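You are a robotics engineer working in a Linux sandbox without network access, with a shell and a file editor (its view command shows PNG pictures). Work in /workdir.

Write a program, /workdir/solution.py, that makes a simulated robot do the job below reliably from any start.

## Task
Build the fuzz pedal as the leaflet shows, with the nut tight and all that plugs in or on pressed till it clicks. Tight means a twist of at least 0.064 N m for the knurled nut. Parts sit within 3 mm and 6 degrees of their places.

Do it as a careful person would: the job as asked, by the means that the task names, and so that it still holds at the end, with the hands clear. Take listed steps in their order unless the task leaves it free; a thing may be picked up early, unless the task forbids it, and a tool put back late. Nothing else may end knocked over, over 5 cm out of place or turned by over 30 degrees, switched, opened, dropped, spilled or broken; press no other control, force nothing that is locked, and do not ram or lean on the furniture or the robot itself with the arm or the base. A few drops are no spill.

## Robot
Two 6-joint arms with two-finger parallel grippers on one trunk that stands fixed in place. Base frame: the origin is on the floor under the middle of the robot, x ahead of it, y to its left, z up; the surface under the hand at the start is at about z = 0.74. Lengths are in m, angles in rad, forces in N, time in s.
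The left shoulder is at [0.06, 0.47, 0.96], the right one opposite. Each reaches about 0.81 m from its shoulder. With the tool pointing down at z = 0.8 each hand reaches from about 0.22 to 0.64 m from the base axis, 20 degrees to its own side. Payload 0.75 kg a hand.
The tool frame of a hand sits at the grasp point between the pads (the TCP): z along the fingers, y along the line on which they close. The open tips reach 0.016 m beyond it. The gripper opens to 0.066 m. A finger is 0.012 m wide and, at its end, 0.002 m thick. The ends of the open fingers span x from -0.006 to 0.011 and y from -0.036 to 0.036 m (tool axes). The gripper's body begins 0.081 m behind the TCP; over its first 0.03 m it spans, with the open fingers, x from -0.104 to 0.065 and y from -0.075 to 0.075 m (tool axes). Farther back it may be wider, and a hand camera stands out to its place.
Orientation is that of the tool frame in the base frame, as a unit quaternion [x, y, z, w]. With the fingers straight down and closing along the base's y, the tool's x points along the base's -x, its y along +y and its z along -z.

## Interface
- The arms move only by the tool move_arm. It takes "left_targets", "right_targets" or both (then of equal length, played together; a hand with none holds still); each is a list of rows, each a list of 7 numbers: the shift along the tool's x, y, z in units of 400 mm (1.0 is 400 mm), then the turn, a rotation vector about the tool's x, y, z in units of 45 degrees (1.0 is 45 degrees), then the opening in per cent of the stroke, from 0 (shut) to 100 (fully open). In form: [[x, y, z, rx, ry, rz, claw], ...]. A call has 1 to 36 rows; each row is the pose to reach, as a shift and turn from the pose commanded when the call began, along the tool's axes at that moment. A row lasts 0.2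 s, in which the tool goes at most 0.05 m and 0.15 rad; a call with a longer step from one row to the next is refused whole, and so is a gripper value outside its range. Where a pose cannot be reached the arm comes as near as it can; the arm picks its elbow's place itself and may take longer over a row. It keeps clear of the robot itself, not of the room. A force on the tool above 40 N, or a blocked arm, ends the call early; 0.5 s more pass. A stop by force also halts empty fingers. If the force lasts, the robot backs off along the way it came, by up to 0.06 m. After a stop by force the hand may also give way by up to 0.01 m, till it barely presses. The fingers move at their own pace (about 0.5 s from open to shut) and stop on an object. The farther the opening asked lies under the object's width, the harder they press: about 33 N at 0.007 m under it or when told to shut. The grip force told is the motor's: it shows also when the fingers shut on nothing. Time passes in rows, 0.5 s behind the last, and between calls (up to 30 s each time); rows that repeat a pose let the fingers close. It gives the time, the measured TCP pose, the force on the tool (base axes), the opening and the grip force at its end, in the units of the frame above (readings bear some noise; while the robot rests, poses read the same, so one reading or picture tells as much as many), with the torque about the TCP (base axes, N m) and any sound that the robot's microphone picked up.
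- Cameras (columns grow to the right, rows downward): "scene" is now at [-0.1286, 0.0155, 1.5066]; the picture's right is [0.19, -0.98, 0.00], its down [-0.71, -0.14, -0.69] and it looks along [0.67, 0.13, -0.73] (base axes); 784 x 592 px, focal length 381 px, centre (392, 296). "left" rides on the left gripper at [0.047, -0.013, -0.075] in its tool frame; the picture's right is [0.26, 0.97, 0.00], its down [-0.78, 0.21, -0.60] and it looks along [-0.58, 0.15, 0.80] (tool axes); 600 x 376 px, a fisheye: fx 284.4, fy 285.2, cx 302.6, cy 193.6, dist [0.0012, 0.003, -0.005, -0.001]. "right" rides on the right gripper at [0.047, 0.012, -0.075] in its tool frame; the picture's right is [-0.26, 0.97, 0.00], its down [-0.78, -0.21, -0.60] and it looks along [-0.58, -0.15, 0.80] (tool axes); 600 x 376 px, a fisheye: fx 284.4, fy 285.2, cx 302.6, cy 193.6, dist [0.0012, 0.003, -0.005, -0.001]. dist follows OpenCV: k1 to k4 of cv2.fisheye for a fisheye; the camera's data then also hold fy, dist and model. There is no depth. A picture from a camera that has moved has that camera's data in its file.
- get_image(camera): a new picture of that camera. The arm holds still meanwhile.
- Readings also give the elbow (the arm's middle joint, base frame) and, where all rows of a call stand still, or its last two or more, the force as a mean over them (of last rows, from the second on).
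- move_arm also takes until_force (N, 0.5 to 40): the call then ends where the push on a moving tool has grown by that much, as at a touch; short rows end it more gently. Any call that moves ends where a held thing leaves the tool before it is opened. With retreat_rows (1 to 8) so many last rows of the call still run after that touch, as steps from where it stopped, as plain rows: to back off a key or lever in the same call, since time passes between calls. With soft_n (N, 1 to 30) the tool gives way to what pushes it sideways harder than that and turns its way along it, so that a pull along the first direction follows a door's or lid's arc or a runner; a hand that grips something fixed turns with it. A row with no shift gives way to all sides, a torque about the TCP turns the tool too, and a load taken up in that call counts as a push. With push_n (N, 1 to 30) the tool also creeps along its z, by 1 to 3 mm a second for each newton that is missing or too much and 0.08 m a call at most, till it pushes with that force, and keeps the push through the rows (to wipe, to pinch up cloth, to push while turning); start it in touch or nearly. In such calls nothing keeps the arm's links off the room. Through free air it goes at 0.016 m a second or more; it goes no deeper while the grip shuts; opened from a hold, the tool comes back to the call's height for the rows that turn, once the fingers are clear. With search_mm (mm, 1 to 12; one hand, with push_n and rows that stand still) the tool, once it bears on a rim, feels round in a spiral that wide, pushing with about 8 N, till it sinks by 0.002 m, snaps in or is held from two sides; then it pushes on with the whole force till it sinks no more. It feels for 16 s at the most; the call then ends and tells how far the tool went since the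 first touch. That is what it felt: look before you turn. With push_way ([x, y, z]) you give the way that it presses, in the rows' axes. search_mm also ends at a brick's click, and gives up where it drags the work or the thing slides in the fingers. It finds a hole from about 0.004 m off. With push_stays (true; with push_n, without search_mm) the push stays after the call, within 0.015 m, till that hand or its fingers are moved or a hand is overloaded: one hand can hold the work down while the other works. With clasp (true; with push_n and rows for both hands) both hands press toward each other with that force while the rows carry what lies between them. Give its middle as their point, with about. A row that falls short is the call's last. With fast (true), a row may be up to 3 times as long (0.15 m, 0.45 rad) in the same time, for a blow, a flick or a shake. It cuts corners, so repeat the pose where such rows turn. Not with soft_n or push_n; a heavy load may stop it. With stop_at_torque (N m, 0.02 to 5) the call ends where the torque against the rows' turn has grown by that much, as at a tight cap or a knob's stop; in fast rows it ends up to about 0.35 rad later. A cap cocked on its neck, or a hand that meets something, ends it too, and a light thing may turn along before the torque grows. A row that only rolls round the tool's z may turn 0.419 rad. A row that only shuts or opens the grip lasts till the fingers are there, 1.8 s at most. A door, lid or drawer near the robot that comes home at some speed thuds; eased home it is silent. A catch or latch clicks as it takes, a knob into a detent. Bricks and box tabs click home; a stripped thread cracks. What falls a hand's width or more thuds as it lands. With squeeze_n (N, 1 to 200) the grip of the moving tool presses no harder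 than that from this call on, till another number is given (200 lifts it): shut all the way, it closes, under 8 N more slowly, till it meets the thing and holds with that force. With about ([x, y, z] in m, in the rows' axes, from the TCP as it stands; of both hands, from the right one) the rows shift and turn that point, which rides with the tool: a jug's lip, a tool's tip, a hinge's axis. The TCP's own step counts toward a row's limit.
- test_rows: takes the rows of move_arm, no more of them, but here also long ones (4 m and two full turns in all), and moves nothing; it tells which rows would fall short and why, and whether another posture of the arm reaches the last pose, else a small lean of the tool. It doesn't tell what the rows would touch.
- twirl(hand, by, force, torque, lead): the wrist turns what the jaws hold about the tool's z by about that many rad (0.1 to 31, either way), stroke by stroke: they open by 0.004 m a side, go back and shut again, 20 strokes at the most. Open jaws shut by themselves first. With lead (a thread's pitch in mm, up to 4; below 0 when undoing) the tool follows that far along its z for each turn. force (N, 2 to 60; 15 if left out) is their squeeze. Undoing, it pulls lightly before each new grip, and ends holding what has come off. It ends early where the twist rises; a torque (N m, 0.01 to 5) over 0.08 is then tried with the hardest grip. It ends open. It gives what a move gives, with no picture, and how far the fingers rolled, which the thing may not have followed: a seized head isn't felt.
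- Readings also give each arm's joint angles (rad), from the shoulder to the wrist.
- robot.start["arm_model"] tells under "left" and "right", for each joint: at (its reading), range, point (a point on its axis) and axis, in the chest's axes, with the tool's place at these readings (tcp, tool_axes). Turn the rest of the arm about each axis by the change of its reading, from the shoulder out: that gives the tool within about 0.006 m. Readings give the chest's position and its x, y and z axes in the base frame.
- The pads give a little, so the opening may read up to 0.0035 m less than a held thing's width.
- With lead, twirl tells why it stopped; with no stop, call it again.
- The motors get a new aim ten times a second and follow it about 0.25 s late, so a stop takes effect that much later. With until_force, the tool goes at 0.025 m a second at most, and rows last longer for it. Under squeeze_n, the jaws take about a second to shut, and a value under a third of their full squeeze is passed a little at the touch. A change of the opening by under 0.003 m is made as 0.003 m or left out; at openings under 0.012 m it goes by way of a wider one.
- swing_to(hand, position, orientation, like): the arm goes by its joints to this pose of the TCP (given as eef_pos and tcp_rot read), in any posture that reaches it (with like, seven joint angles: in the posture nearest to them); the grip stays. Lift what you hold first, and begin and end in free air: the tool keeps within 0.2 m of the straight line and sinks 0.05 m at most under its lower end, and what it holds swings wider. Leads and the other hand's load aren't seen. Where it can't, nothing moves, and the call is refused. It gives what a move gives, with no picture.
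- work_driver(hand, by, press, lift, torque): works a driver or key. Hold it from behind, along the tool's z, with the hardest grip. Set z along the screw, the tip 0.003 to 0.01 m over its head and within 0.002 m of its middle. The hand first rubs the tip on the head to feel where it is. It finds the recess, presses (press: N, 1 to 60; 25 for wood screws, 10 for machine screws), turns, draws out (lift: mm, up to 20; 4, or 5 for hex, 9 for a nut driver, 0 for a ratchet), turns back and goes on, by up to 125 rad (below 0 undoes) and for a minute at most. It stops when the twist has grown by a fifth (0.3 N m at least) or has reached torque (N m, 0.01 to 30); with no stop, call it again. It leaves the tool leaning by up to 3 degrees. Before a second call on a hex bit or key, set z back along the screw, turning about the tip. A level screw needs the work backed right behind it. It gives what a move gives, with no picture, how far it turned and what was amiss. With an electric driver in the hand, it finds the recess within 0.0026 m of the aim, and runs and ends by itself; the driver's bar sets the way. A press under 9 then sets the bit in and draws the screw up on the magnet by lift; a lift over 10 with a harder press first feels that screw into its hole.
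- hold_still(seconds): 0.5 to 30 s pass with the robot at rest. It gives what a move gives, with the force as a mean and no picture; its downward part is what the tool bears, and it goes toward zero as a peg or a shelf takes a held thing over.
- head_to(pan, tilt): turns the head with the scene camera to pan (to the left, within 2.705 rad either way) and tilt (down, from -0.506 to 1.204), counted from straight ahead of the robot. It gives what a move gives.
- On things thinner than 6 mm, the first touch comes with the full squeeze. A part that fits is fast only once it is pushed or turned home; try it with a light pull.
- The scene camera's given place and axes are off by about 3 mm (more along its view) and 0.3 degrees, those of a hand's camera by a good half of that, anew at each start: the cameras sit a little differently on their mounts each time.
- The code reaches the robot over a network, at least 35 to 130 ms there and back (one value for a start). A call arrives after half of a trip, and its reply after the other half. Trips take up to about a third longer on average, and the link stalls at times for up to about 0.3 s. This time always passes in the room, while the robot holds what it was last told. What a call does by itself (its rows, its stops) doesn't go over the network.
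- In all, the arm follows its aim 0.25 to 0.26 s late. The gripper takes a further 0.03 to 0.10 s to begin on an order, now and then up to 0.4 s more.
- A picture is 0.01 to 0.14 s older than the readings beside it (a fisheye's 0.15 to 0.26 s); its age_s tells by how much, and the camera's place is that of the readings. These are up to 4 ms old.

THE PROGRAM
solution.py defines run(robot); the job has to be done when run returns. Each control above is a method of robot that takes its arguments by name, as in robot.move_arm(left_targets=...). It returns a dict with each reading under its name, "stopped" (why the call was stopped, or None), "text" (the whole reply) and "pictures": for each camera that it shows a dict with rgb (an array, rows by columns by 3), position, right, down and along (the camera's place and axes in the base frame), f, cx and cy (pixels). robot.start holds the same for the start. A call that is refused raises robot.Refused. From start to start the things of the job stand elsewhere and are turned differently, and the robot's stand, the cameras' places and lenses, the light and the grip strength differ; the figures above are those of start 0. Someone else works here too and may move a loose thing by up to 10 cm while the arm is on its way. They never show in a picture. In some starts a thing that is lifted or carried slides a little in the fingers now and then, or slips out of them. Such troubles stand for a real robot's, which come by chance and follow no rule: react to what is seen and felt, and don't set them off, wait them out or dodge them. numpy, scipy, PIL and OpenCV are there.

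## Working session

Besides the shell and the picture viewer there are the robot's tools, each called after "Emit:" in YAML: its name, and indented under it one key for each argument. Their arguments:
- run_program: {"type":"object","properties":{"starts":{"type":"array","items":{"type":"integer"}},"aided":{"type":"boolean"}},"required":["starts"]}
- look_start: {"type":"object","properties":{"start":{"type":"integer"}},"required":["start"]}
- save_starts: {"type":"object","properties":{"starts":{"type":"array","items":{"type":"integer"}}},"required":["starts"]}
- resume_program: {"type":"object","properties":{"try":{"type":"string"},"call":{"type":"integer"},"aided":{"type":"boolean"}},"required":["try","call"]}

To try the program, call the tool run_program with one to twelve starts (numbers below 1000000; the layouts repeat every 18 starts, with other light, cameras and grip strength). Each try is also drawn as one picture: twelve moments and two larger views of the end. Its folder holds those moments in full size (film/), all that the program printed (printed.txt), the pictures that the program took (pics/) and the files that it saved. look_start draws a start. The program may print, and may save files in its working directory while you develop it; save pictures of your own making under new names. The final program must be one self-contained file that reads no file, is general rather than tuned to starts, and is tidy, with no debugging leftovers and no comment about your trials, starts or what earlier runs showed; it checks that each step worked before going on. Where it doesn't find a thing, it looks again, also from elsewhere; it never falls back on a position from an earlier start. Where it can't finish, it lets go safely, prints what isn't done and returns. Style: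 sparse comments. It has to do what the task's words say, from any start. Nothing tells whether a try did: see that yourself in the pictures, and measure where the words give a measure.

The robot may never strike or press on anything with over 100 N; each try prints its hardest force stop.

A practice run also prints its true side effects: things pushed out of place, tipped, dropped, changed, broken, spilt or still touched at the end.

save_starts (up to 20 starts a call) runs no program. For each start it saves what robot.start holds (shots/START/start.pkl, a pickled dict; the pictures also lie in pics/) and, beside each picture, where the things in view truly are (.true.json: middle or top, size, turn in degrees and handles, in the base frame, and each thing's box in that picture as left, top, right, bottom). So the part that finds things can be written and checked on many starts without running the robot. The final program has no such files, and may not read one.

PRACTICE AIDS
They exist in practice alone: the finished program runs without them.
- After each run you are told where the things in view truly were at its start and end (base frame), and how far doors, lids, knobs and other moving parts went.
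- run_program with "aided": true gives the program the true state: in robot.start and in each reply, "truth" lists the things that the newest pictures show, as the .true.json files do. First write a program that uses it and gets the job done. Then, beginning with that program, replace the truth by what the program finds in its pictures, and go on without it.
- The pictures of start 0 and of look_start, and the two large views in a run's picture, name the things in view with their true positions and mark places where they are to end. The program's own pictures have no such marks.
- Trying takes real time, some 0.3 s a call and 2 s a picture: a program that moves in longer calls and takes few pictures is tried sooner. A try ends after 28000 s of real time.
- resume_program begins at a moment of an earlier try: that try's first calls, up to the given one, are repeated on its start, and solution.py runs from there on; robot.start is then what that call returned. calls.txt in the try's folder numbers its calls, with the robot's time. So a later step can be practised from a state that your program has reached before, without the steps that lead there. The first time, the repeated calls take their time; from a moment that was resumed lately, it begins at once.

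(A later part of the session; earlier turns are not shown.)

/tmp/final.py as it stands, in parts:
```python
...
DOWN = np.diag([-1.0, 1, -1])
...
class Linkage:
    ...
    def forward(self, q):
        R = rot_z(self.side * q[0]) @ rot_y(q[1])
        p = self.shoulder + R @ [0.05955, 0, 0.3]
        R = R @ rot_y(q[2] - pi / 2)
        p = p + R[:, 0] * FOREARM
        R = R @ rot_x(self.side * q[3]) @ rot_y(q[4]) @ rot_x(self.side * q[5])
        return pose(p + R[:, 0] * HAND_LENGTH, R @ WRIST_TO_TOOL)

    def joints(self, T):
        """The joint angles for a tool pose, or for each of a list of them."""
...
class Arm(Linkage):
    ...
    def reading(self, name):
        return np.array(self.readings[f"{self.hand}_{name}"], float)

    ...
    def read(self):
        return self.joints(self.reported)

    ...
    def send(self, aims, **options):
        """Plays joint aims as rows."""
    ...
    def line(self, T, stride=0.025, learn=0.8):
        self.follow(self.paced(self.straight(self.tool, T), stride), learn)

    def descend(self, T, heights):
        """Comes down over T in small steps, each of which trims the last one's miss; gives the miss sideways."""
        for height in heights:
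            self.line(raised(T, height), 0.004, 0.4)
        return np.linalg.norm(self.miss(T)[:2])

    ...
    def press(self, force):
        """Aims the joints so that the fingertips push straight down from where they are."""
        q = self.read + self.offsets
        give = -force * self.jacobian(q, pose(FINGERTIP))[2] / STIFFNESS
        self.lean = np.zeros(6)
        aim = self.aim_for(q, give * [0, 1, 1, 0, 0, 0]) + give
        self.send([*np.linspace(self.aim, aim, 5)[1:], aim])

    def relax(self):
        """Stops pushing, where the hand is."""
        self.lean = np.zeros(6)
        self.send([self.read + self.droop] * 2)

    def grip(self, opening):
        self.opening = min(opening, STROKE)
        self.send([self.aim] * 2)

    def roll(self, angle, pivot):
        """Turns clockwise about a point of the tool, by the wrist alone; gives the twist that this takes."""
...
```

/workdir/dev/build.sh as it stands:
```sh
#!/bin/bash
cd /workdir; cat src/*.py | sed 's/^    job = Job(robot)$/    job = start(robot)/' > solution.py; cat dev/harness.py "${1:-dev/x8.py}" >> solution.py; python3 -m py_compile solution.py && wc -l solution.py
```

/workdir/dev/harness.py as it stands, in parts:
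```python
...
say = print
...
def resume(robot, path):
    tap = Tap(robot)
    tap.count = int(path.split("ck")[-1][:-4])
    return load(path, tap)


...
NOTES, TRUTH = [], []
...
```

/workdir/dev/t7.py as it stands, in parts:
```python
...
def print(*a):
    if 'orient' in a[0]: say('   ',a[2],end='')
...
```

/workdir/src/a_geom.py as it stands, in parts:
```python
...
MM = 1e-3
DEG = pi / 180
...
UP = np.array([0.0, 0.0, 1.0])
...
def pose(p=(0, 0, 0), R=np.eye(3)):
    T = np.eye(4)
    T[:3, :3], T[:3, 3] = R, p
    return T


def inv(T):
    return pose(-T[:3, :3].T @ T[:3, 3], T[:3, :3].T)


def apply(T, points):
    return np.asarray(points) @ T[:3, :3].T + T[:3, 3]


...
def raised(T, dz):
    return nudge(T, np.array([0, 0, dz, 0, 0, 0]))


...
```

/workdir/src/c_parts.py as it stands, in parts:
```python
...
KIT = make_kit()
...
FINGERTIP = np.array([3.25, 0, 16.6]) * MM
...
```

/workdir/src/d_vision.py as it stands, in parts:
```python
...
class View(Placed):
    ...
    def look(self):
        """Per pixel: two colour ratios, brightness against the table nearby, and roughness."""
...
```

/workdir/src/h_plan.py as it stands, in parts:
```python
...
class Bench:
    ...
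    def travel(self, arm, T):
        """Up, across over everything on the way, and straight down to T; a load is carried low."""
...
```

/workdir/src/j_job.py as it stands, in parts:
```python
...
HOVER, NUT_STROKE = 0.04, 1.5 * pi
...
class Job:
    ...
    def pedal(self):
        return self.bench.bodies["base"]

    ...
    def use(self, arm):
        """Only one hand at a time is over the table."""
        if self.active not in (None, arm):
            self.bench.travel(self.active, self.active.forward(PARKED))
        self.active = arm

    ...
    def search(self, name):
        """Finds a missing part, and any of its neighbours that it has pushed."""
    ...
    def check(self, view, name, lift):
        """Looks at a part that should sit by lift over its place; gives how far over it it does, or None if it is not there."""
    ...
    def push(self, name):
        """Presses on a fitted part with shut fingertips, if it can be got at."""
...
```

Emit:
run_program:
  starts: [96,97,98,99,100,119,120,121,122,123,124,125]

```text
start 96: the program ran to its end; ended at 1579 s after 973 calls; force stops 0; side effects: none; picture: runs/062_start96/film.png
truly, at the start (base frame, m): pedal base middle [0.636, -0.188, 0.75], turned -180.0 degrees; pedal cover middle [0.579, -0.025, 0.755], turned -84.0 degrees; switch washer middle [0.554, -0.27, 0.754], turned -65.0 degrees; circuit board middle [0.529, 0.101, 0.756], turned -93.0 degrees; pedal battery middle [0.44, -0.08, 0.748], turned -71.0 degrees; transistor middle [0.44, 0.075, 0.745], turned -123.0 degrees; transistor middle [0.384, 0.252, 0.745], turned 56.0 degrees; white jack socket middle [0.437, 0.025, 0.747], turned 33.0 degrees; black jack socket middle [0.35, 0.032, 0.747], turned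 53.0 degrees; red potentiometer middle [0.64, 0.053, 0.748], turned -13.0 degrees; yellow potentiometer middle [0.315, 0.199, 0.748], turned 81.0 degrees; blue potentiometer middle [0.35, 0.137, 0.748], turned 101.0 degrees; foot switch middle [0.575, 0.234, 0.748], turned -30.0 degrees; knurled nut middle [0.59, -0.327, 0.744], turned -137.0 degrees; red knob middle [0.373, -0.267, 0.748], turned -121.0 degrees; yellow knob middle [0.391, -0.214, 0.748], turned -141.0 degrees
truly, at the end (base frame, m): pedal base middle [0.374, 0.104, 0.75], turned -151.0 degrees; pedal cover middle [0.374, 0.104, 0.76], turned -151.0 degrees; switch washer middle [0.363, 0.123, 0.776], turned 26.0 degrees; knurled nut middle [0.363, 0.124, 0.782], turned -60.0 degrees; red knob middle [0.412, 0.063, 0.785], turned -151.0 degrees; yellow knob middle [0.388, 0.05, 0.785], turned -153.0 degrees; blue knob middle [0.388, 0.078, 0.785], turned -150.0 degrees; switch topper middle [0.363, 0.124, 0.797], turned 119.0 degrees; thumb nut middle [0.474, 0.602, 0.906], turned -90.0 degrees; black block middle [0.459, -0.463, 0.795], turned -90.0 degrees; red block middle [0.387, -0.535, 0.783], turned -86.0 degrees; guard cage middle [0.474, 0.67, 0.857], turned -90.0 degrees; yellow block middle [0.387, -0.463, 0.758], turned -89.0 degrees; teal block middle [0.459, -0.535, 0.77], turned -94.0 degrees; valve shield middle [0.474, 0.67, 0.838], turned -90.0 degrees; scrap tray middle [0.427, 0.442, 0.755], turned -90.0 degrees
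fitted 17 unlatched 0 pops 1 tight True real 1264

start 97: the program ran to its end; ended at 1648 s after 994 calls; force stops 0; side effects: none; picture: runs/062_start97/film.png
truly, at the start (base frame, m): pedal base middle [0.527, -0.155, 0.75], turned 91.0 degrees; pedal cover middle [0.357, -0.318, 0.755], turned -174.0 degrees; switch washer middle [0.602, -0.27, 0.754], turned -125.0 degrees; circuit board middle [0.478, -0.051, 0.756], turned -60.0 degrees; pedal battery middle [0.557, 0.059, 0.748], turned -82.0 degrees; transistor middle [0.616, -0.014, 0.745], turned 66.0 degrees; transistor middle [0.305, 0.074, 0.745], turned 136.0 degrees; white jack socket middle [0.381, -0.15, 0.747], turned -171.0 degrees; black jack socket middle [0.379, 0.108, 0.747], turned 40.0 degrees; red potentiometer middle [0.582, -0.072, 0.748], turned 47.0 degrees; yellow potentiometer middle [0.376, -0.023, 0.748], turned -106.0 degrees; blue potentiometer middle [0.686, 0.151, 0.748], turned -22.0 degrees; foot switch middle [0.535, 0.134, 0.748], turned -146.0 degrees; knurled nut middle [0.463, -0.336, 0.744], turned -46.0 degrees; red knob middle [0.427, -0.285, 0.748], turned 125.0 degrees; yellow knob middle [0.434, -0.382, 0.748], turned -13.0 degrees
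truly, at the end (base frame, m): pedal base middle [0.323, -0.035, 0.75], turned -180.0 degrees; pedal cover middle [0.322, -0.034, 0.76], turned -180.0 degrees; switch washer middle [0.323, -0.013, 0.776], turned -32.0 degrees; circuit board middle [0.323, -0.05, 0.757], turned -179.0 degrees; pedal battery middle [0.322, 0.02, 0.757], turned -179.0 degrees; transistor middle [0.304, -0.013, 0.763], turned 87.0 degrees; transistor middle [0.341, -0.013, 0.763], turned 1.0 degrees; white jack socket middle [0.339, -0.041, 0.764], turned -180.0 degrees; red potentiometer middle [0.337, -0.089, 0.773], turned 90.0 degrees; yellow potentiometer middle [0.31, -0.089, 0.773], turned -90.0 degrees; blue potentiometer middle [0.323, -0.065, 0.773], turned 90.0 degrees; foot switch middle [0.323, -0.013, 0.777], turned -178.0 degrees; knurled nut middle [0.323, -0.013, 0.782], turned 35.0 degrees; red knob middle [0.337, -0.089, 0.785], turned -180.0 degrees; yellow knob middle [0.31, -0.089, 0.785], turned -179.0 degrees; blue knob middle [0.323, -0.065, 0.785], turned -179.0 degrees
fitted 17 unlatched 0 pops 5 tight True real 1327

start 98: the program ran to its end; ended at 1644 s after 992 calls; force stops 0; side effects: none; picture: runs/062_start98/film.png
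truly, at the start (base frame, m): pedal base middle [0.429, -0.166, 0.75], turned 93.0 degrees; pedal cover middle [0.458, -0.442, 0.755], turned 81.0 degrees; switch washer middle [0.525, -0.248, 0.754], turned -68.0 degrees; circuit board middle [0.391, -0.085, 0.756], turned -92.0 degrees; pedal battery middle [0.294, 0.145, 0.748], turned 37.0 degrees; transistor middle [0.487, 0.118, 0.745], turned -163.0 degrees; transistor middle [0.373, 0.033, 0.745], turned 119.0 degrees; white jack socket middle [0.421, 0.156, 0.747], turned 137.0 degrees; black jack socket middle [0.253, 0.056, 0.747], turned -95.0 degrees; red potentiometer middle [0.376, 0.123, 0.748], turned 81.0 degrees; yellow potentiometer middle [0.479, -0.009, 0.748], turned 22.0 degrees; blue potentiometer middle [0.543, -0.132, 0.748], turned -129.0 degrees; foot switch middle [0.431, 0.045, 0.748], turned 96.0 degrees; knurled nut middle [0.369, -0.36, 0.744], turned 112.0 degrees; red knob middle [0.392, -0.312, 0.748], turned 56.0 degrees; yellow knob middle [0.606, -0.41, 0.748], turned 111.0 degrees
truly, at the end (base frame, m): pedal base middle [0.307, 0.028, 0.75], turned -1.0 degrees; pedal cover middle [0.308, 0.028, 0.76], turned -1.0 degrees; switch washer middle [0.307, 0.006, 0.776], turned -35.0 degrees; red potentiometer middle [0.295, 0.082, 0.773], turned -91.0 degrees; yellow potentiometer middle [0.322, 0.081, 0.773], turned -91.0 degrees; blue potentiometer middle [0.308, 0.058, 0.773], turned -91.0 degrees; foot switch middle [0.307, 0.006, 0.777], turned 178.0 degrees; knurled nut middle [0.307, 0.006, 0.782], turned 111.0 degrees; red knob middle [0.295, 0.082, 0.785], turned 0.0 degrees; yellow knob middle [0.322, 0.081, 0.785], turned -2.0 degrees; blue knob middle [0.308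, 0.058, 0.785], turned -2.0 degrees; switch topper middle [0.307, 0.006, 0.797], turned 6.0 degrees; guard cage middle [0.374, 0.57, 0.857], turned -90.0 degrees; valve shield middle [0.374, 0.57, 0.838], turned -90.0 degrees; black block middle [0.359, -0.563, 0.795], turned -90.0 degrees; red block middle [0.431, -0.563, 0.783], turned -92.0 degrees
fitted 17 unlatched 0 pops 2 tight True real 1255

start 99: the program ran to its end; ended at 1457 s after 936 calls; force stops 0; side effects: none; picture: runs/062_start99/film.png
truly, at the start (base frame, m): pedal base middle [0.439, -0.051, 0.75], turned -20.0 degrees; pedal cover middle [0.312, -0.186, 0.755], turned 13.0 degrees; switch washer middle [0.531, -0.216, 0.754], turned -108.0 degrees; circuit board middle [0.473, 0.121, 0.756], turned -108.0 degrees; pedal battery middle [0.513, 0.208, 0.748], turned -96.0 degrees; transistor middle [0.325, 0.168, 0.745], turned -15.0 degrees; transistor middle [0.323, 0.057, 0.745], turned -142.0 degrees; white jack socket middle [0.297, 0.269, 0.747], turned 59.0 degrees; black jack socket middle [0.478, 0.282, 0.747], turned 77.0 degrees; red potentiometer middle [0.58, -0.113, 0.748], turned 82.0 degrees; yellow potentiometer middle [0.391, 0.202, 0.748], turned 154.0 degrees; blue potentiometer middle [0.443, 0.357, 0.748], turned -85.0 degrees; foot switch middle [0.567, 0.066, 0.748], turned -128.0 degrees; knurled nut middle [0.522, -0.05, 0.744], turned 97.0 degrees; red knob middle [0.399, -0.173, 0.748], turned 110.0 degrees; yellow knob middle [0.394, -0.243, 0.748], turned -1.0 degrees
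truly, at the end (base frame, m): pedal base middle [0.368, -0.055, 0.75], turned 73.0 degrees; pedal cover middle [0.368, -0.055, 0.76], turned 73.0 degrees; switch washer middle [0.388, -0.061, 0.776], turned 104.0 degrees; circuit board middle [0.353, -0.051, 0.757], turned 73.0 degrees; transistor middle [0.394, -0.044, 0.763], turned -15.0 degrees; transistor middle [0.383, -0.079, 0.763], turned -18.0 degrees; white jack socket middle [0.357, -0.069, 0.764], turned 73.0 degrees; foot switch middle [0.389, -0.061, 0.777], turned 73.0 degrees; knurled nut middle [0.389, -0.061, 0.782], turned -168.0 degrees; red knob middle [0.312, -0.052, 0.785], turned 72.0 degrees; yellow knob middle [0.32, -0.027, 0.785], turned 74.0 degrees; blue knob middle [0.339, -0.046, 0.785], turned 71.0 degrees; switch topper middle [0.389, -0.061, 0.797], turned 26.0 degrees; thumb nut middle [0.424, 0.652, 0.906], turned -90.0 degrees; black block middle [0.409, -0.413, 0.795], turned -90.0 degrees; red block middle [0.337, -0.485, 0.783], turned -86.0 degrees
fitted 17 unlatched 0 pops 4 tight True real 1126

start 100: the program ran to its end; ended at 1580 s after 981 calls; force stops 0; side effects: none; picture: runs/062_start100/film.png
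truly, at the start (base frame, m): pedal base middle [0.392, -0.04, 0.75], turned -90.0 degrees; pedal cover middle [0.351, -0.206, 0.755], turned -176.0 degrees; switch washer middle [0.434, -0.156, 0.754], turned -111.0 degrees; circuit board middle [0.423, 0.036, 0.756], turned -86.0 degrees; pedal battery middle [0.427, 0.113, 0.748], turned 63.0 degrees; transistor middle [0.405, 0.175, 0.745], turned 64.0 degrees; transistor middle [0.306, 0.049, 0.745], turned -13.0 degrees; white jack socket middle [0.561, -0.074, 0.747], turned 174.0 degrees; black jack socket middle [0.531, 0.113, 0.747], turned 71.0 degrees; red potentiometer middle [0.27, 0.141, 0.748], turned 105.0 degrees; yellow potentiometer middle [0.504, -0.102, 0.748], turned -27.0 degrees; blue potentiometer middle [0.36, 0.183, 0.748], turned 95.0 degrees; foot switch middle [0.556, 0.259, 0.748], turned -46.0 degrees; knurled nut middle [0.58, -0.234, 0.744], turned 133.0 degrees; red knob middle [0.277, -0.063, 0.748], turned -2.0 degrees; yellow knob middle [0.507, -0.17, 0.748], turned -77.0 degrees
truly, at the end (base frame, m): pedal base middle [0.323, -0.049, 0.75], turned -162.0 degrees; pedal cover middle [0.324, -0.049, 0.76], turned -162.0 degrees; switch washer middle [0.316, -0.028, 0.776], turned -12.0 degrees; circuit board middle [0.328, -0.064, 0.757], turned -163.0 degrees; transistor middle [0.335, -0.022, 0.763], turned 16.0 degrees; white jack socket middle [0.34, -0.05, 0.764], turned -163.0 degrees; red potentiometer middle [0.352, -0.096, 0.773], turned 107.0 degrees; yellow potentiometer middle [0.327, -0.104, 0.773], turned -163.0 degrees; blue potentiometer middle [0.332, -0.077, 0.773], turned -163.0 degrees; foot switch middle [0.317, -0.028, 0.777], turned -71.0 degrees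; knurled nut middle [0.317, -0.028, 0.782], turned 93.0 degrees; red knob middle [0.352, -0.096, 0.785], turned -165.0 degrees; yellow knob middle [0.327, -0.104, 0.785], turned -162.0 degrees; blue knob middle [0.332, -0.077, 0.785], turned -160.0 degrees; switch topper middle [0.317, -0.028, 0.797], turned 59.0 degrees; thumb nut middle [0.374, 0.602, 0.906], turned -90.0 degrees
fitted 17 unlatched 0 pops 4 tight True real 1251

start 119: the program ran to its end; ended at 1717 s after 1045 calls; force stops 0; side effects: none; picture: runs/062_start119/film.png
truly, at the start (base frame, m): pedal base middle [0.444, 0.069, 0.75], turned 65.0 degrees; pedal cover middle [0.49, -0.043, 0.755], turned -92.0 degrees; switch washer middle [0.654, -0.074, 0.754], turned -96.0 degrees; circuit board middle [0.49, 0.185, 0.756], turned -94.0 degrees; pedal battery middle [0.359, -0.046, 0.748], turned -26.0 degrees; transistor middle [0.354, 0.279, 0.745], turned -67.0 degrees; transistor middle [0.536, 0.271, 0.745], turned -79.0 degrees; white jack socket middle [0.588, 0.248, 0.747], turned -34.0 degrees; black jack socket middle [0.648, 0.264, 0.747], turned -84.0 degrees; red potentiometer middle [0.603, 0.141, 0.748], turned 67.0 degrees; yellow potentiometer middle [0.569, 0.336, 0.748], turned 158.0 degrees; blue potentiometer middle [0.372, 0.232, 0.748], turned -127.0 degrees; foot switch middle [0.318, 0.184, 0.748], turned -169.0 degrees; knurled nut middle [0.645, 0.051, 0.744], turned -124.0 degrees; red knob middle [0.623, -0.235, 0.748], turned -59.0 degrees; yellow knob middle [0.596, -0.003, 0.748], turned -65.0 degrees
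truly, at the end (base frame, m): pedal base middle [0.392, 0.089, 0.75], turned 89.0 degrees; pedal cover middle [0.392, 0.088, 0.76], turned 89.0 degrees; switch washer middle [0.414, 0.088, 0.776], turned -92.0 degrees; white jack socket middle [0.386, 0.073, 0.764], turned 90.0 degrees; red potentiometer middle [0.338, 0.076, 0.773], turned 0.0 degrees; knurled nut middle [0.414, 0.089, 0.782], turned -171.0 degrees; red knob middle [0.338, 0.076, 0.785], turned 91.0 degrees; yellow knob middle [0.338, 0.103, 0.785], turned 90.0 degrees; blue knob middle [0.362, 0.089, 0.785], turned 90.0 degrees; switch topper middle [0.414, 0.089, 0.797], turned -93.0 degrees; red block middle [0.387, -0.435, 0.783], turned -86.0 degrees; thumb nut middle [0.474, 0.702, 0.906], turned -90.0 degrees; black block middle [0.459, -0.363, 0.795], turned -90.0 degrees; teal block middle [0.459, -0.435, 0.77], turned -94.0 degrees; yellow block middle [0.387, -0.363, 0.758], turned -89.0 degrees; scrap tray middle [0.427, 0.542, 0.755], turned -90.0 degrees
fitted 17 unlatched 0 pops 4 tight True real 1316

start 120: the program ran to its end; ended at 1646 s after 980 calls; force stops 0; side effects: none; picture: runs/062_start120/film.png
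truly, at the start (base frame, m): pedal base middle [0.467, -0.163, 0.75], turned -89.0 degrees; pedal cover middle [0.492, -0.248, 0.755], turned -90.0 degrees; switch washer middle [0.46, -0.354, 0.754], turned -71.0 degrees; circuit board middle [0.477, -0.064, 0.756], turned -113.0 degrees; pedal battery middle [0.628, -0.106, 0.748], turned 50.0 degrees; transistor middle [0.398, 0.172, 0.745], turned 148.0 degrees; transistor middle [0.333, 0.132, 0.745], turned 168.0 degrees; white jack socket middle [0.574, -0.121, 0.747], turned 56.0 degrees; black jack socket middle [0.471, 0.159, 0.747], turned -50.0 degrees; red potentiometer middle [0.65, 0.123, 0.748], turned 19.0 degrees; yellow potentiometer middle [0.565, 0.083, 0.748], turned -156.0 degrees; blue potentiometer middle [0.477, 0.069, 0.748], turned -13.0 degrees; foot switch middle [0.34, 0.071, 0.748], turned -170.0 degrees; knurled nut middle [0.56, -0.422, 0.744], turned 158.0 degrees; red knob middle [0.326, -0.272, 0.748], turned 88.0 degrees; yellow knob middle [0.542, -0.306, 0.748], turned 157.0 degrees
truly, at the end (base frame, m): pedal base middle [0.341, -0.081, 0.75], turned -180.0 degrees; pedal cover middle [0.341, -0.081, 0.76], turned -180.0 degrees; switch washer middle [0.341, -0.059, 0.776], turned -164.0 degrees; foot switch middle [0.341, -0.059, 0.777], turned 180.0 degrees; knurled nut middle [0.341, -0.059, 0.782], turned -120.0 degrees; red knob middle [0.354, -0.135, 0.785], turned -179.0 degrees; yellow knob middle [0.327, -0.135, 0.785], turned -178.0 degrees; blue knob middle [0.341, -0.111, 0.785], turned -179.0 degrees; switch topper middle [0.341, -0.059, 0.797], turned -10.0 degrees; thumb nut middle [0.474, 0.502, 0.906], turned -90.0 degrees; guard cage middle [0.474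, 0.57, 0.857], turned -90.0 degrees; thumb nut middle [0.474, 0.638, 0.906], turned -90.0 degrees; valve shield middle [0.474, 0.57, 0.838], turned -90.0 degrees; black block middle [0.459, -0.563, 0.795], turned -90.0 degrees; yellow block middle [0.387, -0.563, 0.758], turned -89.0 degrees; red block middle [0.387, -0.635, 0.783], turned -86.0 degrees
fitted 17 unlatched 0 pops 4 tight True real 1276

start 121: the program ran to its end; ended at 1551 s after 955 calls; force stops 0; side effects: none; picture: runs/062_start121/film.png
truly, at the start (base frame, m): pedal base middle [0.398, -0.12, 0.75], turned -90.0 degrees; pedal cover middle [0.419, -0.221, 0.755], turned -95.0 degrees; switch washer middle [0.471, -0.315, 0.754], turned -87.0 degrees; circuit board middle [0.419, -0.044, 0.756], turned -88.0 degrees; pedal battery middle [0.396, 0.1, 0.748], turned -49.0 degrees; transistor middle [0.237, 0.093, 0.745], turned 95.0 degrees; transistor middle [0.212, -0.039, 0.745], turned 36.0 degrees; white jack socket middle [0.425, 0.015, 0.747], turned 12.0 degrees; black jack socket middle [0.522, -0.018, 0.747], turned 18.0 degrees; red potentiometer middle [0.327, 0.025, 0.748], turned 157.0 degrees; yellow potentiometer middle [0.329, 0.11, 0.748], turned -12.0 degrees; blue potentiometer middle [0.246, 0.129, 0.748], turned -165.0 degrees; foot switch middle [0.516, -0.134, 0.748], turned -76.0 degrees; knurled nut middle [0.393, -0.287, 0.744], turned -19.0 degrees; red knob middle [0.431, -0.403, 0.748], turned 140.0 degrees; yellow knob middle [0.529, -0.265, 0.748], turned -113.0 degrees
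truly, at the end (base frame, m): pedal base middle [0.398, -0.12, 0.75], turned -91.0 degrees; pedal cover middle [0.398, -0.12, 0.76], turned -91.0 degrees; switch washer middle [0.376, -0.119, 0.776], turned -91.0 degrees; circuit board middle [0.413, -0.12, 0.757], turned -91.0 degrees; pedal battery middle [0.343, -0.119, 0.757], turned -90.0 degrees; transistor middle [0.376, -0.101, 0.763], turned -91.0 degrees; transistor middle [0.375, -0.138, 0.763], turned -92.0 degrees; white jack socket middle [0.404, -0.104, 0.764], turned -91.0 degrees; black jack socket middle [0.403, -0.136, 0.764], turned -91.0 degrees; red potentiometer middle [0.452, -0.107, 0.773], turned -2.0 degrees; yellow potentiometer middle [0.451, -0.134, 0.773], turned -91.0 degrees; blue potentiometer middle [0.428, -0.12, 0.773], turned 90.0 degrees; knurled nut middle [0.376, -0.119, 0.782], turned 79.0 degrees; red knob middle [0.452, -0.107, 0.785], turned -91.0 degrees; yellow knob middle [0.451, -0.134, 0.785], turned -91.0 degrees; blue knob middle [0.428, -0.12, 0.785], turned -91.0 degrees
fitted 17 unlatched 0 pops 3 tight True real 1259

start 122: the program ran to its end; ended at 1641 s after 981 calls; force stops 0; side effects: none; picture: runs/062_start122/film.png
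truly, at the start (base frame, m): pedal base middle [0.448, -0.029, 0.75], turned -95.0 degrees; pedal cover middle [0.45, -0.141, 0.755], turned -92.0 degrees; switch washer middle [0.509, -0.262, 0.754], turned -95.0 degrees; circuit board middle [0.476, 0.102, 0.756], turned -90.0 degrees; pedal battery middle [0.286, 0.044, 0.748], turned -92.0 degrees; transistor middle [0.531, 0.194, 0.745], turned 131.0 degrees; white jack socket middle [0.515, 0.037, 0.747], turned -37.0 degrees; black jack socket middle [0.577, -0.106, 0.747], turned -117.0 degrees; red potentiometer middle [0.33, 0.216, 0.748], turned -110.0 degrees; yellow potentiometer middle [0.349, 0.061, 0.748], turned 174.0 degrees; blue potentiometer middle [0.38, 0.16, 0.748], turned -167.0 degrees; foot switch middle [0.337, -0.152, 0.748], turned -78.0 degrees; knurled nut middle [0.341, -0.257, 0.744], turned 126.0 degrees; red knob middle [0.453, -0.27, 0.748], turned -64.0 degrees; yellow knob middle [0.356, -0.205, 0.748], turned -82.0 degrees; blue knob middle [0.594, 0.069, 0.748], turned 138.0 degrees
truly, at the end (base frame, m): pedal base middle [0.356, -0.039, 0.75], turned -89.0 degrees; pedal cover middle [0.356, -0.039, 0.76], turned -89.0 degrees; switch washer middle [0.334, -0.04, 0.776], turned 123.0 degrees; black jack socket middle [0.362, -0.055, 0.764], turned -88.0 degrees; yellow potentiometer middle [0.41, -0.052, 0.773], turned 0.0 degrees; knurled nut middle [0.334, -0.039, 0.782], turned 180.0 degrees; red knob middle [0.41, -0.025, 0.785], turned -90.0 degrees; yellow knob middle [0.41, -0.052, 0.785], turned -87.0 degrees; blue knob middle [0.386, -0.039, 0.785], turned -90.0 degrees; switch topper middle [0.334, -0.039, 0.797], turned -124.0 degrees; thumb nut middle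 [0.424, 0.602, 0.906], turned -90.0 degrees; black block middle [0.409, -0.463, 0.795], turned -90.0 degrees; guard cage middle [0.424, 0.67, 0.857], turned -90.0 degrees; red block middle [0.337, -0.535, 0.783], turned -86.0 degrees; teal block middle [0.409, -0.535, 0.77], turned -94.0 degrees; red block middle [0.481, -0.463, 0.783], turned -92.0 degrees
fitted 17 unlatched 0 pops 5 tight True real 1293

start 123: the program ran to its end; ended at 1535 s after 962 calls; force stops 0; side effects: none; picture: runs/062_start123/film.png
truly, at the start (base frame, m): pedal base middle [0.287, -0.105, 0.75], turned 5.0 degrees; pedal cover middle [0.47, -0.148, 0.755], turned -91.0 degrees; switch washer middle [0.523, -0.236, 0.754], turned -73.0 degrees; circuit board middle [0.489, 0.093, 0.756], turned -98.0 degrees; pedal battery middle [0.416, 0.231, 0.748], turned 29.0 degrees; transistor middle [0.333, 0.167, 0.745], turned -110.0 degrees; transistor middle [0.446, -0.058, 0.745], turned -61.0 degrees; white jack socket middle [0.262, 0.092, 0.747], turned -18.0 degrees; black jack socket middle [0.494, 0.171, 0.747], turned 3.0 degrees; red potentiometer middle [0.579, 0.142, 0.748], turned 71.0 degrees; yellow potentiometer middle [0.433, 0.013, 0.748], turned -177.0 degrees; blue potentiometer middle [0.348, 0.078, 0.748], turned -52.0 degrees; foot switch middle [0.511, 0.239, 0.748], turned 83.0 degrees; knurled nut middle [0.549, -0.309, 0.744], turned 135.0 degrees; red knob middle [0.38, -0.076, 0.748], turned -177.0 degrees; yellow knob middle [0.435, -0.306, 0.748], turned -178.0 degrees
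truly, at the end (base frame, m): pedal base middle [0.313, -0.089, 0.75], turned 0.0 degrees; pedal cover middle [0.313, -0.089, 0.76], turned 0.0 degrees; switch washer middle [0.313, -0.111, 0.776], turned 149.0 degrees; foot switch middle [0.313, -0.111, 0.777], turned 178.0 degrees; knurled nut middle [0.313, -0.111, 0.782], turned 109.0 degrees; red knob middle [0.3, -0.035, 0.785], turned -1.0 degrees; yellow knob middle [0.327, -0.035, 0.785], turned -2.0 degrees; blue knob middle [0.313, -0.059, 0.785], turned -2.0 degrees; switch topper middle [0.313, -0.111, 0.797], turned -76.0 degrees; thumb nut middle [0.424, 0.602, 0.906], turned -90.0 degrees; black block middle [0.409, -0.463, 0.795], turned -90.0 degrees; guard cage middle [0.424, 0.67, 0.857], turned -90.0 degrees; red block middle [0.337, -0.535, 0.783], turned -86.0 degrees; red block middle [0.481, -0.463, 0.783], turned -92.0 degrees; teal block middle [0.409, -0.535, 0.77], turned -94.0 degrees; yellow block middle [0.337, -0.463, 0.758], turned -89.0 degrees
fitted 17 unlatched 0 pops 2 tight True real 1154

start 124: the program ran to its end; ended at 1423 s after 901 calls; force stops 0; side effects: none; picture: runs/062_start124/film.png
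truly, at the start (base frame, m): pedal base middle [0.442, -0.09, 0.75], turned -90.0 degrees; pedal cover middle [0.44, -0.18, 0.755], turned -81.0 degrees; switch washer middle [0.491, -0.258, 0.754], turned -85.0 degrees; circuit board middle [0.433, 0.014, 0.756], turned -110.0 degrees; pedal battery middle [0.279, -0.038, 0.748], turned 138.0 degrees; transistor middle [0.475, 0.175, 0.745], turned -37.0 degrees; transistor middle [0.534, 0.142, 0.745], turned 10.0 degrees; white jack socket middle [0.319, 0.076, 0.747], turned 12.0 degrees; black jack socket middle [0.371, 0.168, 0.747], turned 139.0 degrees; red potentiometer middle [0.563, -0.042, 0.748], turned 34.0 degrees; yellow potentiometer middle [0.426, 0.105, 0.748], turned 38.0 degrees; blue potentiometer middle [0.558, 0.035, 0.748], turned -69.0 degrees; foot switch middle [0.567, 0.222, 0.748], turned -1.0 degrees; knurled nut middle [0.371, -0.267, 0.744], turned -155.0 degrees; red knob middle [0.5, -0.323, 0.748], turned 142.0 degrees; yellow knob middle [0.549, -0.151, 0.748], turned -51.0 degrees
truly, at the end (base frame, m): pedal base middle [0.333, -0.021, 0.75], turned -165.0 degrees; pedal cover middle [0.332, -0.021, 0.76], turned -165.0 degrees; switch washer middle [0.327, 0.001, 0.776], turned -75.0 degrees; circuit board middle [0.337, -0.036, 0.757], turned -165.0 degrees; red potentiometer middle [0.36, -0.07, 0.773], turned 15.0 degrees; yellow potentiometer middle [0.333, -0.077, 0.773], turned -165.0 degrees; foot switch middle [0.327, 0.0, 0.777], turned 104.0 degrees; knurled nut middle [0.327, 0.0, 0.782], turned -160.0 degrees; red knob middle [0.36, -0.07, 0.785], turned -166.0 degrees; yellow knob middle [0.333, -0.077, 0.785], turned -164.0 degrees; blue knob middle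 [0.34, -0.05, 0.785], turned -164.0 degrees; switch topper middle [0.327, 0.0, 0.797], turned -115.0 degrees; thumb nut middle [0.424, 0.552, 0.906], turned -90.0 degrees; guard cage middle [0.424, 0.62, 0.857], turned -90.0 degrees; black block middle [0.409, -0.513, 0.795], turned -90.0 degrees; valve shield middle [0.424, 0.62, 0.838], turned -90.0 degrees
fitted 17 unlatched 0 pops 4 tight True real 1141

start 125: the program ran to its end; ended at 1646 s after 994 calls; force stops 0; side effects: none; picture: runs/062_start125/film.png
truly, at the start (base frame, m): pedal base middle [0.451, -0.074, 0.75], turned -87.0 degrees; pedal cover middle [0.457, -0.169, 0.755], turned -103.0 degrees; switch washer middle [0.479, -0.266, 0.754], turned -104.0 degrees; circuit board middle [0.404, 0.047, 0.756], turned -109.0 degrees; pedal battery middle [0.339, 0.191, 0.748], turned -31.0 degrees; transistor middle [0.256, 0.067, 0.745], turned 109.0 degrees; transistor middle [0.582, -0.042, 0.745], turned -108.0 degrees; white jack socket middle [0.511, 0.061, 0.747], turned 24.0 degrees; black jack socket middle [0.451, 0.13, 0.747], turned 175.0 degrees; red potentiometer middle [0.503, 0.17, 0.748], turned 0.0 degrees; yellow potentiometer middle [0.271, 0.024, 0.748], turned 14.0 degrees; blue potentiometer middle [0.377, -0.261, 0.748], turned 55.0 degrees; foot switch middle [0.333, -0.035, 0.748], turned 96.0 degrees; knurled nut middle [0.451, -0.339, 0.744], turned 49.0 degrees; red knob middle [0.328, -0.334, 0.748], turned -97.0 degrees; yellow knob middle [0.561, -0.284, 0.748], turned 81.0 degrees
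truly, at the end (base frame, m): pedal base middle [0.334, -0.078, 0.75], turned -30.0 degrees; pedal cover middle [0.334, -0.078, 0.76], turned -30.0 degrees; switch washer middle [0.323, -0.097, 0.776], turned 31.0 degrees; circuit board middle [0.342, -0.064, 0.757], turned -30.0 degrees; red potentiometer middle [0.35, -0.024, 0.773], turned 150.0 degrees; yellow potentiometer middle [0.373, -0.038, 0.773], turned 61.0 degrees; foot switch middle [0.323, -0.097, 0.777], turned -121.0 degrees; knurled nut middle [0.323, -0.097, 0.782], turned -158.0 degrees; red knob middle [0.35, -0.024, 0.785], turned -31.0 degrees; yellow knob middle [0.373, -0.038, 0.785], turned -30.0 degrees; blue knob middle [0.349, -0.052, 0.785], turned -29.0 degrees; switch topper middle [0.323, -0.097, 0.797], turned 109.0 degrees; thumb nut middle [0.424, 0.552, 0.906], turned -90.0 degrees; guard cage middle [0.424, 0.62, 0.857], turned -90.0 degrees; black block middle [0.409, -0.513, 0.795], turned -90.0 degrees; thumb nut middle [0.424, 0.688, 0.906], turned -90.0 degrees
fitted 17 unlatched 0 pops 4 tight True real 1252
```

```bash
cd /workdir; python3 dev/sm.py 062; grep -l -E "CRASH|BAFFLED|DISOWN|crack" runs/062_start*/log.txt; ls runs/062_start97/film runs/062_start97 | grep -v -E "^(ck|note|im|seek)" | head -40
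```

```text
062_start96 pre:TpTp | battery:TpTEs | tr1:TpTpTEs | tr2:TpTpTEs | bpot:[blue pot is not where it was] ?TpTpTEs | ypot:TpTpTEs | rpot:TpTpTEs | switch:TpTpTEs | cover:TpTE | washer:TEk | nut:TpTEP!s! 5.25 0.03,0.06,0.09,0.06,0.03 | cap:TpTEs | yknob:@-9 | rknob:TpTEEs
062_start97 pre:? [base is not where it was] ?Tp | battery:TpTEs | tr1:TpTpTE [transistor 1 does not go home] p?TEs | tr2:TpTpTEs | bjack:TSESEs | wjack:P!s! | bpot:TpTpTEs | ypot:TpTpTEs | rpot:TpTpTEs | switch:TpTEs | cover:TEE | washer:TE | nut:TEPsPsPsP!s! 6.0 0.1,0.19,0.19,0.21,0.19 | yknob:TEEs
062_start98 pre:Tp | board:TESEEf [stopped in row 7 (right hand): held ] ?TEs | tr1:TpTEs | tr2:TpTE [transistor 2 does not go home] p?TEs | bjack:TpTEs | bpot:TpTEs | ypot:TpTpTEs | rpot:TpTEs | switch:TpTEs | cover:TE | washer:TE | nut:TEPs! 6.0 0.13,0.19,0.19,0.17,0.15 | cap:Ps | bknob:TEEs | yknob:TpTEEfs
062_start99 pre:Tp | battery:TpTEs | board:TEEfs | tr1:TpTEs | tr2:TpTEs | bpot:TpTEs | ypot:TpTSEs | rpot:TpTpTEs | switch:TpTpTEs | cover:TE | washer:TE | nut:TEPsPsPsPs! 6.0 0.11,0.16,0.14,0.13,0.18 | cap:TE!s! | bknob:TEEfs@-6 | rknob:TEEs
062_start100 pre:T [stopped in row 16 (right hand): held] ? | battery:TE [battery does not go home] p?TEs | tr1:TpTpTEs | tr2:TpTpTEs | bjack:TSEs | wjack:TpTEs | bpot:TpTpTEs | ypot:TpTpTEs | rpot:TpTpTEs | switch:TpTpTEs | cover:TE | washer:TE | nut:TEPsPsPsP!s! 6.0 0.16,0.15,0.16,0.19,0.24 | cap:TE!s!
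062_start119 pre:Tp | tr1:TpTEs | tr2:TpTEs | bjack:TpTEs | wjack:T [white jack sits badly in fingers] p?TEs | bpot:TpTEs | ypot:TpTpTEs | rpot:TpTpTEs | switch:TpTpTE [switch does not go home] p?TEs | cover:TpTE | washer:TEE | nut:TpTEPsPsP!s! 5.25 0.11,0.09,0.07,0.09,0.15 | cap:TpTEEs | yknob:TpTEs | rknob:TEEfPss
062_start120 pre:Tp | battery:TpTEs | tr1:TpTpTEs | tr2:TpTpTEs | bjack:TpTEs | wjack:T [white jack is not in fingers] ?TEs | bpot:TpTpTEs | ypot:TpTEs | rpot:T [stopped in row 15 (left hand): held ] ?TpTpTEs | switch:TpTEs | cover:TE | washer:TEE | nut:TEPsPsPsP!s! 6.0 0.19,0.15,0.13,0.12 | cap:TSE!s! | bknob:TEEs | rknob:TEEs
062_start121 pre:? | battery:TpTEs | tr1:TpTpTEs | tr2:TpTEs | bjack:[black jack needs another grasp] TSSEs | bpot:[blue pot is not where it was] ?TpTEs | ypot:TpTEs | rpot:TpTEs | switch:TpTE [switch does not go home] p?TEs | cover:TE | washer:TEk | nut:TEPsPsP!s! 6.0 0.1,0.17,0.16,0.15,0.16 | cap:TE!s!
062_start122 pre:Tp | board:TEEfs | tr1:TpTpTEs | tr2:TpTEs | bjack:T [black jack is not in fingers] ?TEs | wjack:T [white jack sits badly in fingers] p?T*p?TpTEs | bpot:TpTEs | ypot:TpTEsP!s! | rpot:TpTEs | switch:TpTEs | cover:TE | washer:TE | nut:TEPsPsPsP!s! 5.99 0.14,0.16,0.18,0.17,0.18 | cap:TEEs | bknob:TpTEs
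062_start123 pre:Tp | battery:TpTEs | tr1:TpTEs | tr2:TpTEs | bjack:TpTEs | wjack:TpTEs | bpot:TpTEs | ypot:TpTEs | rpot:TpTpTEs | switch:TpTpT [switch sits badly in fingers] p?TEs | cover:TE | washer:TE | nut:TEPsP!s! 6.0 0.19,0.15,0.13,0.21 | bknob:TEEs | yknob:@3 | rknob:TEEs
062_start124 pre:Tp | board:TEEs | tr1:TpTpTEs | tr2:TpTpTEs | bpot:TpTpTEs | ypot:TpTEs | rpot:TpTpTEs | switch:TpTpTEs | cover:TE | washer:TE | nut:TEPsPsPsP!s! 6.0 0.19,0.18,0.17,0.16 | yknob:TEEs
062_start125 pre:TpT [stopped in row 5 (right hand): held ] ?Tp | battery:TpTEs | board:TEEs | tr1:TpTpTEs | tr2:TpTEs | bpot:TpTEs | ypot:Tp [yellow pot is not where it was] ?TE [yellow pot does not go home] p?TE*p?TEs | rpot:TpTEs | switch:TpTEs | cover:TE | washer:TE | nut:TEPsPsPsP!s! 6.0 0.02,0.16,0.17,0.17,0.15 | cap:TEEs | bknob:TEEs | yknob:@3 | rknob:@-6
runs/062_start97:
calls.txt
film
film.png
log.pkl
log.txt
pics
printed.txt
solution.py

runs/062_start97/film:
00_0s.png
01_40s.png
02_94s.png
03_193s.png
04_272s.png
05_379s.png
06_587s.png
07_824s.png
08_1017s.png
09_1188s.png
10_1466s.png
11_1648s.png
```

```bash
cd /workdir; sed -n 655,690p runs/061_start91/calls.txt | cut -c1-170; ls dev/nutlib.py; sed -n 1,60p dev/nutlib.py; cat dev/rs.sh; cat dev/x9.py
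```

```text
655 1135.3 s get_image
656 1143.3 s move_arm
657 1150.3 s move_arm
658 1150.4 s get_image
659 1151.5 s move_arm
660 1152.9 s move_arm
661 1154.1 s move_arm
662 1155.3 s move_arm
663 1156.4 s move_arm
664 1157.6 s move_arm
665 1158.8 s move_arm
666 1160.3 s move_arm
667 1163.1 s move_arm
668 1165.9 s move_arm
669 1168.7 s move_arm
670 1171.3 s move_arm
671 1172.2 s move_arm
672 1173.2 s move_arm
673 1174.4 s move_arm
674 1179.4 s move_arm
675 1184.1 s move_arm
676 1184.2 s get_image
677 1185.4 s move_arm
678 1186.7 s move_arm
679 1188.1 s move_arm
680 1189.3 s move_arm
681 1190.5 s move_arm
682 1191.6 s move_arm
683 1192.8 s move_arm
684 1194.4 s move_arm
685 1197.2 s move_arm
686 1199.9 s move_arm
687 1202.7 s move_arm
688 1205.3 s move_arm
689 1206.3 s move_arm
690 1207.4 s move_arm
dev/nutlib.py
np.set_printoptions(precision=3, suppress=True, linewidth=200)
def truth_of(*names):
    return [(t['name'][:8],t['centre'],t['yaw'],t['tilt']) for t in TRUTH if any(n in t['name'] for n in names)]
def roll(arm, angle, **kw):
    aim=arm.aim+np.eye(6)[5]*arm.side*angle
    arm.send([aim,aim], **kw)
def state(arm,T,tag):
    print(tag,'tcp',(arm.tool[:3,3]-T[:3,3])*1e3,'lag',round((arm.aim-arm.read)[5]*1e3,1),'q5',round(arm.read[5],3),'F',arm.reading('ft_force'),'Mz',arm.reading('moment')[2],'gap',arm.gap)
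def seen(job,arm):
    note("on", arm.look(), [job.pedal], [], 0, np.zeros(6)); print('    ',truth_of('knurled','cover','foot'))
def state(arm,T,tag):
    print(tag,'tcp',np.round((arm.tool[:3,3]-T[:3,3])*1e3,1),'tilt',np.round(arm.tool[:2,2]/DEG,1),'lag',round((arm.aim-arm.read)[5]*1e3,1),'q5',round(arm.read[5],2),'Fz',arm.reading('ft_force')[2],'Mz',arm.reading('moment')[2],'gap',arm.gap,arm.reading('grip_force'))
def seen(job,arm):
    note("on", arm.look(), [job.pedal], [], 0, np.zeros(6)); print('    ',[(t['name'][:2],t['centre'][2],t['yaw'],t['tilt']) for t in TRUTH if any(n in t['name'] for n in ('knurled','cover','foot'))])
def side_view(job,arm,tag):
    axis=apply(job.pedal.T,KIT['nut'].place[:3,3])
    for yaw in (90,-90,0,180):
        R=job.pedal.T[:3,:3]@rot_z(yaw*DEG+pi/2)@DOWN
        T=pose(axis+R@[0.075,-0.012,-0.012],R)
        if arm.leeway(T)>0 and job.bench.clearance(T,0.066,None)>1: break
    arm.opening=STROKE; job.bench.travel(arm,T); seen(job,arm)
#!/bin/bash
# rs.sh RUNDIRPREFIX CALL [LASTPART]
cd /workdir; R=$(ls -d runs/$1*); (cat dev/x8.py; cat <<EOT
LAST='$3'
def start(robot):
    job=resume(robot,'/workdir/$R/ck$2.pkl'); job.planner.parts.update({k:v for k,v in KIT.items() if k!='base'})
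    for b in job.bench.others('base'):
        if b.name in KIT: b.model=KIT[b.name].model
    return job
EOT
) > dev/x9.py; dev/build.sh dev/x9.py
LAST = None


def start(robot):
    return Job(Tap(robot))


def finish(job):
    say(f"fitted {len(job.fitted)} unlatched {job.unlatched} pops {job.sounds.count('pop')} tight {job.tight} real {time.time() - T0:.0f}")
LAST='cover'
def start(robot):
    job=resume(robot,'/workdir/runs/058_start63/ck609.pkl'); job.planner.parts.update({k:v for k,v in KIT.items() if k!='base'})
    for b in job.bench.others('base'):
        if b.name in KIT: b.model=KIT[b.name].model
    for b in job.bench.others(): b.model.large=b.model.radius>0.04
    job.planner.parts['base'].model.large=True
    job.arms[0].readings.update(robot.start)
    for a in job.arms: a.aim,a.aim_known=a.read,False
    job.active=job.arms[1]
    job.bench.missing['cover']=job.active.tool[:3,3]; del job.bench.bodies['cover']; job.dropped.add('cover')
    return job
```

```bash
cd /workdir; cat > dev/pops.py <<'EOF'
import re,sys,glob,collections
C=collections.Counter()
for d in sorted(sum((glob.glob(f'runs/{r}_start*') for r in sys.argv[1:]),[])):
    calls=[l.split() for l in open(d+'/calls.txt') if l[0].isdigit()]
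    imgs=[int(c[0]) for c in calls if c[3]=='get_image']
    t=open(d+'/log.txt').read()
    if 'nut on' not in t: continue
    t=t.split('nut on')[1].split('===== cap')[0]
    row=[]
    for s in t.split('NUT ')[1:]:
        head=s.split('\n')[0]
        body=s.split('PUSH')[0]
        n=len(re.search(r'twists \[([^\]]*)\]',body).group(1).split()) if 'twists' in body else 0
        ev=[]
        for c,w in re.findall(r'\[(\d+) move_arm\] heard: (.*)',body):
            c=int(c); g=max(i for i in imgs if i<c); k=c-g-8
            ph='grip' if k==-1 else 'press' if k==0 else f'r{k}' if 0<k<=n else 'relax' if k==n+1 else 'open' if k==n+2 else f'x{k-n}'
            ev.append(f"{ph}:{w.replace('pop','P').replace('snap','s').replace(', ','')}"); C[(ph if n==4 or not ph[1].isdigit() else 'fine',w)]+=1
        row.append(' '.join(ev) or '-')
    print(d[5:],' | '.join(row))
for k,v in sorted(C.items()): print(k,v)
EOF
python3 dev/pops.py 061 062
```

```text
061_start84 r1:P | - | - | - | - | - | - | - | -
061_start85 r1:P open:s | r1:P open:s | r1:P open:s | r1:P | - | - | - | - | -
061_start86 r1:P open:s | r1:P open:s | r1:P open:s | r1:P | - | - | - | -
061_start87 r1:P open:s | r1:P open:s | r1:P open:s | r1:P | - | - | - | -
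061_start88 r1:P open:s | r1:P open:s | r1:P open:s grip:P | - | - | - | - | - | -
061_start89 r1:P open:s | r1:P open:s | r1:P open:s | r2:P | - | - | - | x-46:s
061_start90 r1:P open:s | press:P | - | - | - | - | - | - | -
061_start91 r1:P open:s | r1:P | - | - | - | - | - | -
061_start92 press:P open:s | r1:P open:s | r1:P open:s | r1:P | - | - | - | - | -
061_start93 r1:P open:s | r2:P open:s | r1:P open:s | press:P | - | - | - | - | -
061_start94 r1:P open:s | press:P | - | - | - | - | - | - | -
061_start95 r1:P open:s | r1:P open:s | r2:P open:s | r1:P | - | - | - | - | -
062_start100 r1:P open:s | r1:P open:s | r1:P open:s | r1:P | - | - | - | - | -
062_start119 r2:P open:s | r2:P open:s grip:P | - | - | - | - | - | -
062_start120 r1:P open:s | r1:P open:s | r1:P open:s | r2:P | - | - | - | - | -
062_start121 r2:P open:s | r1:P open:s | - | r1:P | - | - | - | - | -
062_start122 r1:P open:s | press:P open:s | r1:P open:s | r1:P | - | - | - | - | -
062_start123 r1:P open:s | r1:P | - | - | - | - | - | - | -
062_start124 r1:P open:s grip:P | open:s | r1:P | - | - | - | - | - | -
062_start125 r1:P open:s | r1:P open:s | r1:P open:s | r1:P | - | - | - | - | -
062_start96 r1:P | - | - | - | - | - | - | -
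062_start97 r1:P open:s | - | r2:P open:s grip:P | open:s grip:P | - | - | - | - | -
062_start98 r1:P | - | - | - | - | - | - | - | x-9:s
062_start99 r1:P open:s | r1:P open:s | press:P open:s | r1:P | - | - | - | - | x-13:s
('fine', 'pop') 1
('grip', 'pop') 5
('open', 'snap') 52
('press', 'pop') 6
('r1', 'pop') 56
('r2', 'pop') 8
('x-13', 'snap') 1
('x-46', 'snap') 1
('x-9', 'snap') 1
```

```bash
cd /workdir; grep "checkpoint.*nut on" runs/062_start123/log.txt; cat > dev/x12.py <<'EOF'
LAST = None
def truth_of(*names):
    return [(t['name'][:4], np.round(np.array(t['centre']) * 1e3, 1).tolist(), t['yaw'], t['tilt']) for t in TRUTH if any(n in t['name'] for n in names)]

def run(robot):
    job = resume(robot, CK)
    self, arm = job, job.planner.builder
    def seen(tag):
        arm.look()
        print("   ", tag, "unl", job.unlatched, truth_of('knurled', 'foot', 'cover'), "F", arm.reading("ft_force"), "M", arm.reading("moment"), "tip", apply(arm.tool, FINGERTIP) * 1e3)
    def stroke(tag, press, steps, squeeze=200):
        print("==", tag)
        def grasp(height):
            tip = apply(self.pedal.T, KIT["nut"].place[:3, 3]) + height * UP
            q = arm.joints(pose(tip + FINGERTIP[2] * UP, DOWN))
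            turn = arm.forward(np.r_[q[:5], -arm.side * NUT_STROKE / 2])[:3, :3]
            return pose(tip - turn @ FINGERTIP, turn)
        self.use(arm)
        arm.opening = 0.031
        self.bench.travel(arm, grasp(0.032))
        expected = max(6 * MM - self.turned / (2 * pi) * 0.9 * MM, 0)
        height = self.check(arm.look(), "nut", expected) or expected
        T = grasp(np.clip(height, 0, 6 * MM) + 2.5 * MM)
        arm.line(raised(T, 0.017))
        arm.descend(T, np.array([12, 8, 5, 2, 0]) * MM)
        seen("open")
        arm.opening = 0
        arm.send([arm.aim] * 6, squeeze_n=squeeze)
        seen("grip")
        pivot = apply(inv(arm.tool) @ T, FINGERTIP) * [1, 0, 1]
        if press:
            arm.press(press)
            seen("press")
        for step in steps:
            arm.roll(step * DEG, pivot)
            self.turned += step * DEG
            seen(f"roll {step}")
        arm.relax()
        seen("relax")
        arm.grip(0.031)
        seen("opened")
        arm.line(raised(arm.tool, 0.025), learn=0)
        if job.unlatched > 0:
            job.push("switch")
    PLAN(stroke)
    say("done", job.unlatched)
CK = '/workdir/runs/062_start123/ck%d.pkl'
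def PLAN(stroke):
    stroke("as is", 7, [10, 10, 10, 20, 20, 70, 70])
    stroke("press 14", 14, [10, 20, 40, 70, 70])
    stroke("no press", 0, [10, 20, 40, 70, 70])
    stroke("soft", 7, [10, 20, 40, 70, 70], 10)
EOF
N=$(grep "checkpoint.*nut on" runs/062_start123/log.txt | awk '{print $3}'); sed -i "s/ck%d.pkl/ck$N.pkl/" dev/x12.py; dev/build.sh dev/x12.py; echo $N
```

```text
== checkpoint 620 nut on t=995.0 real=834
2693 solution.py
620
```

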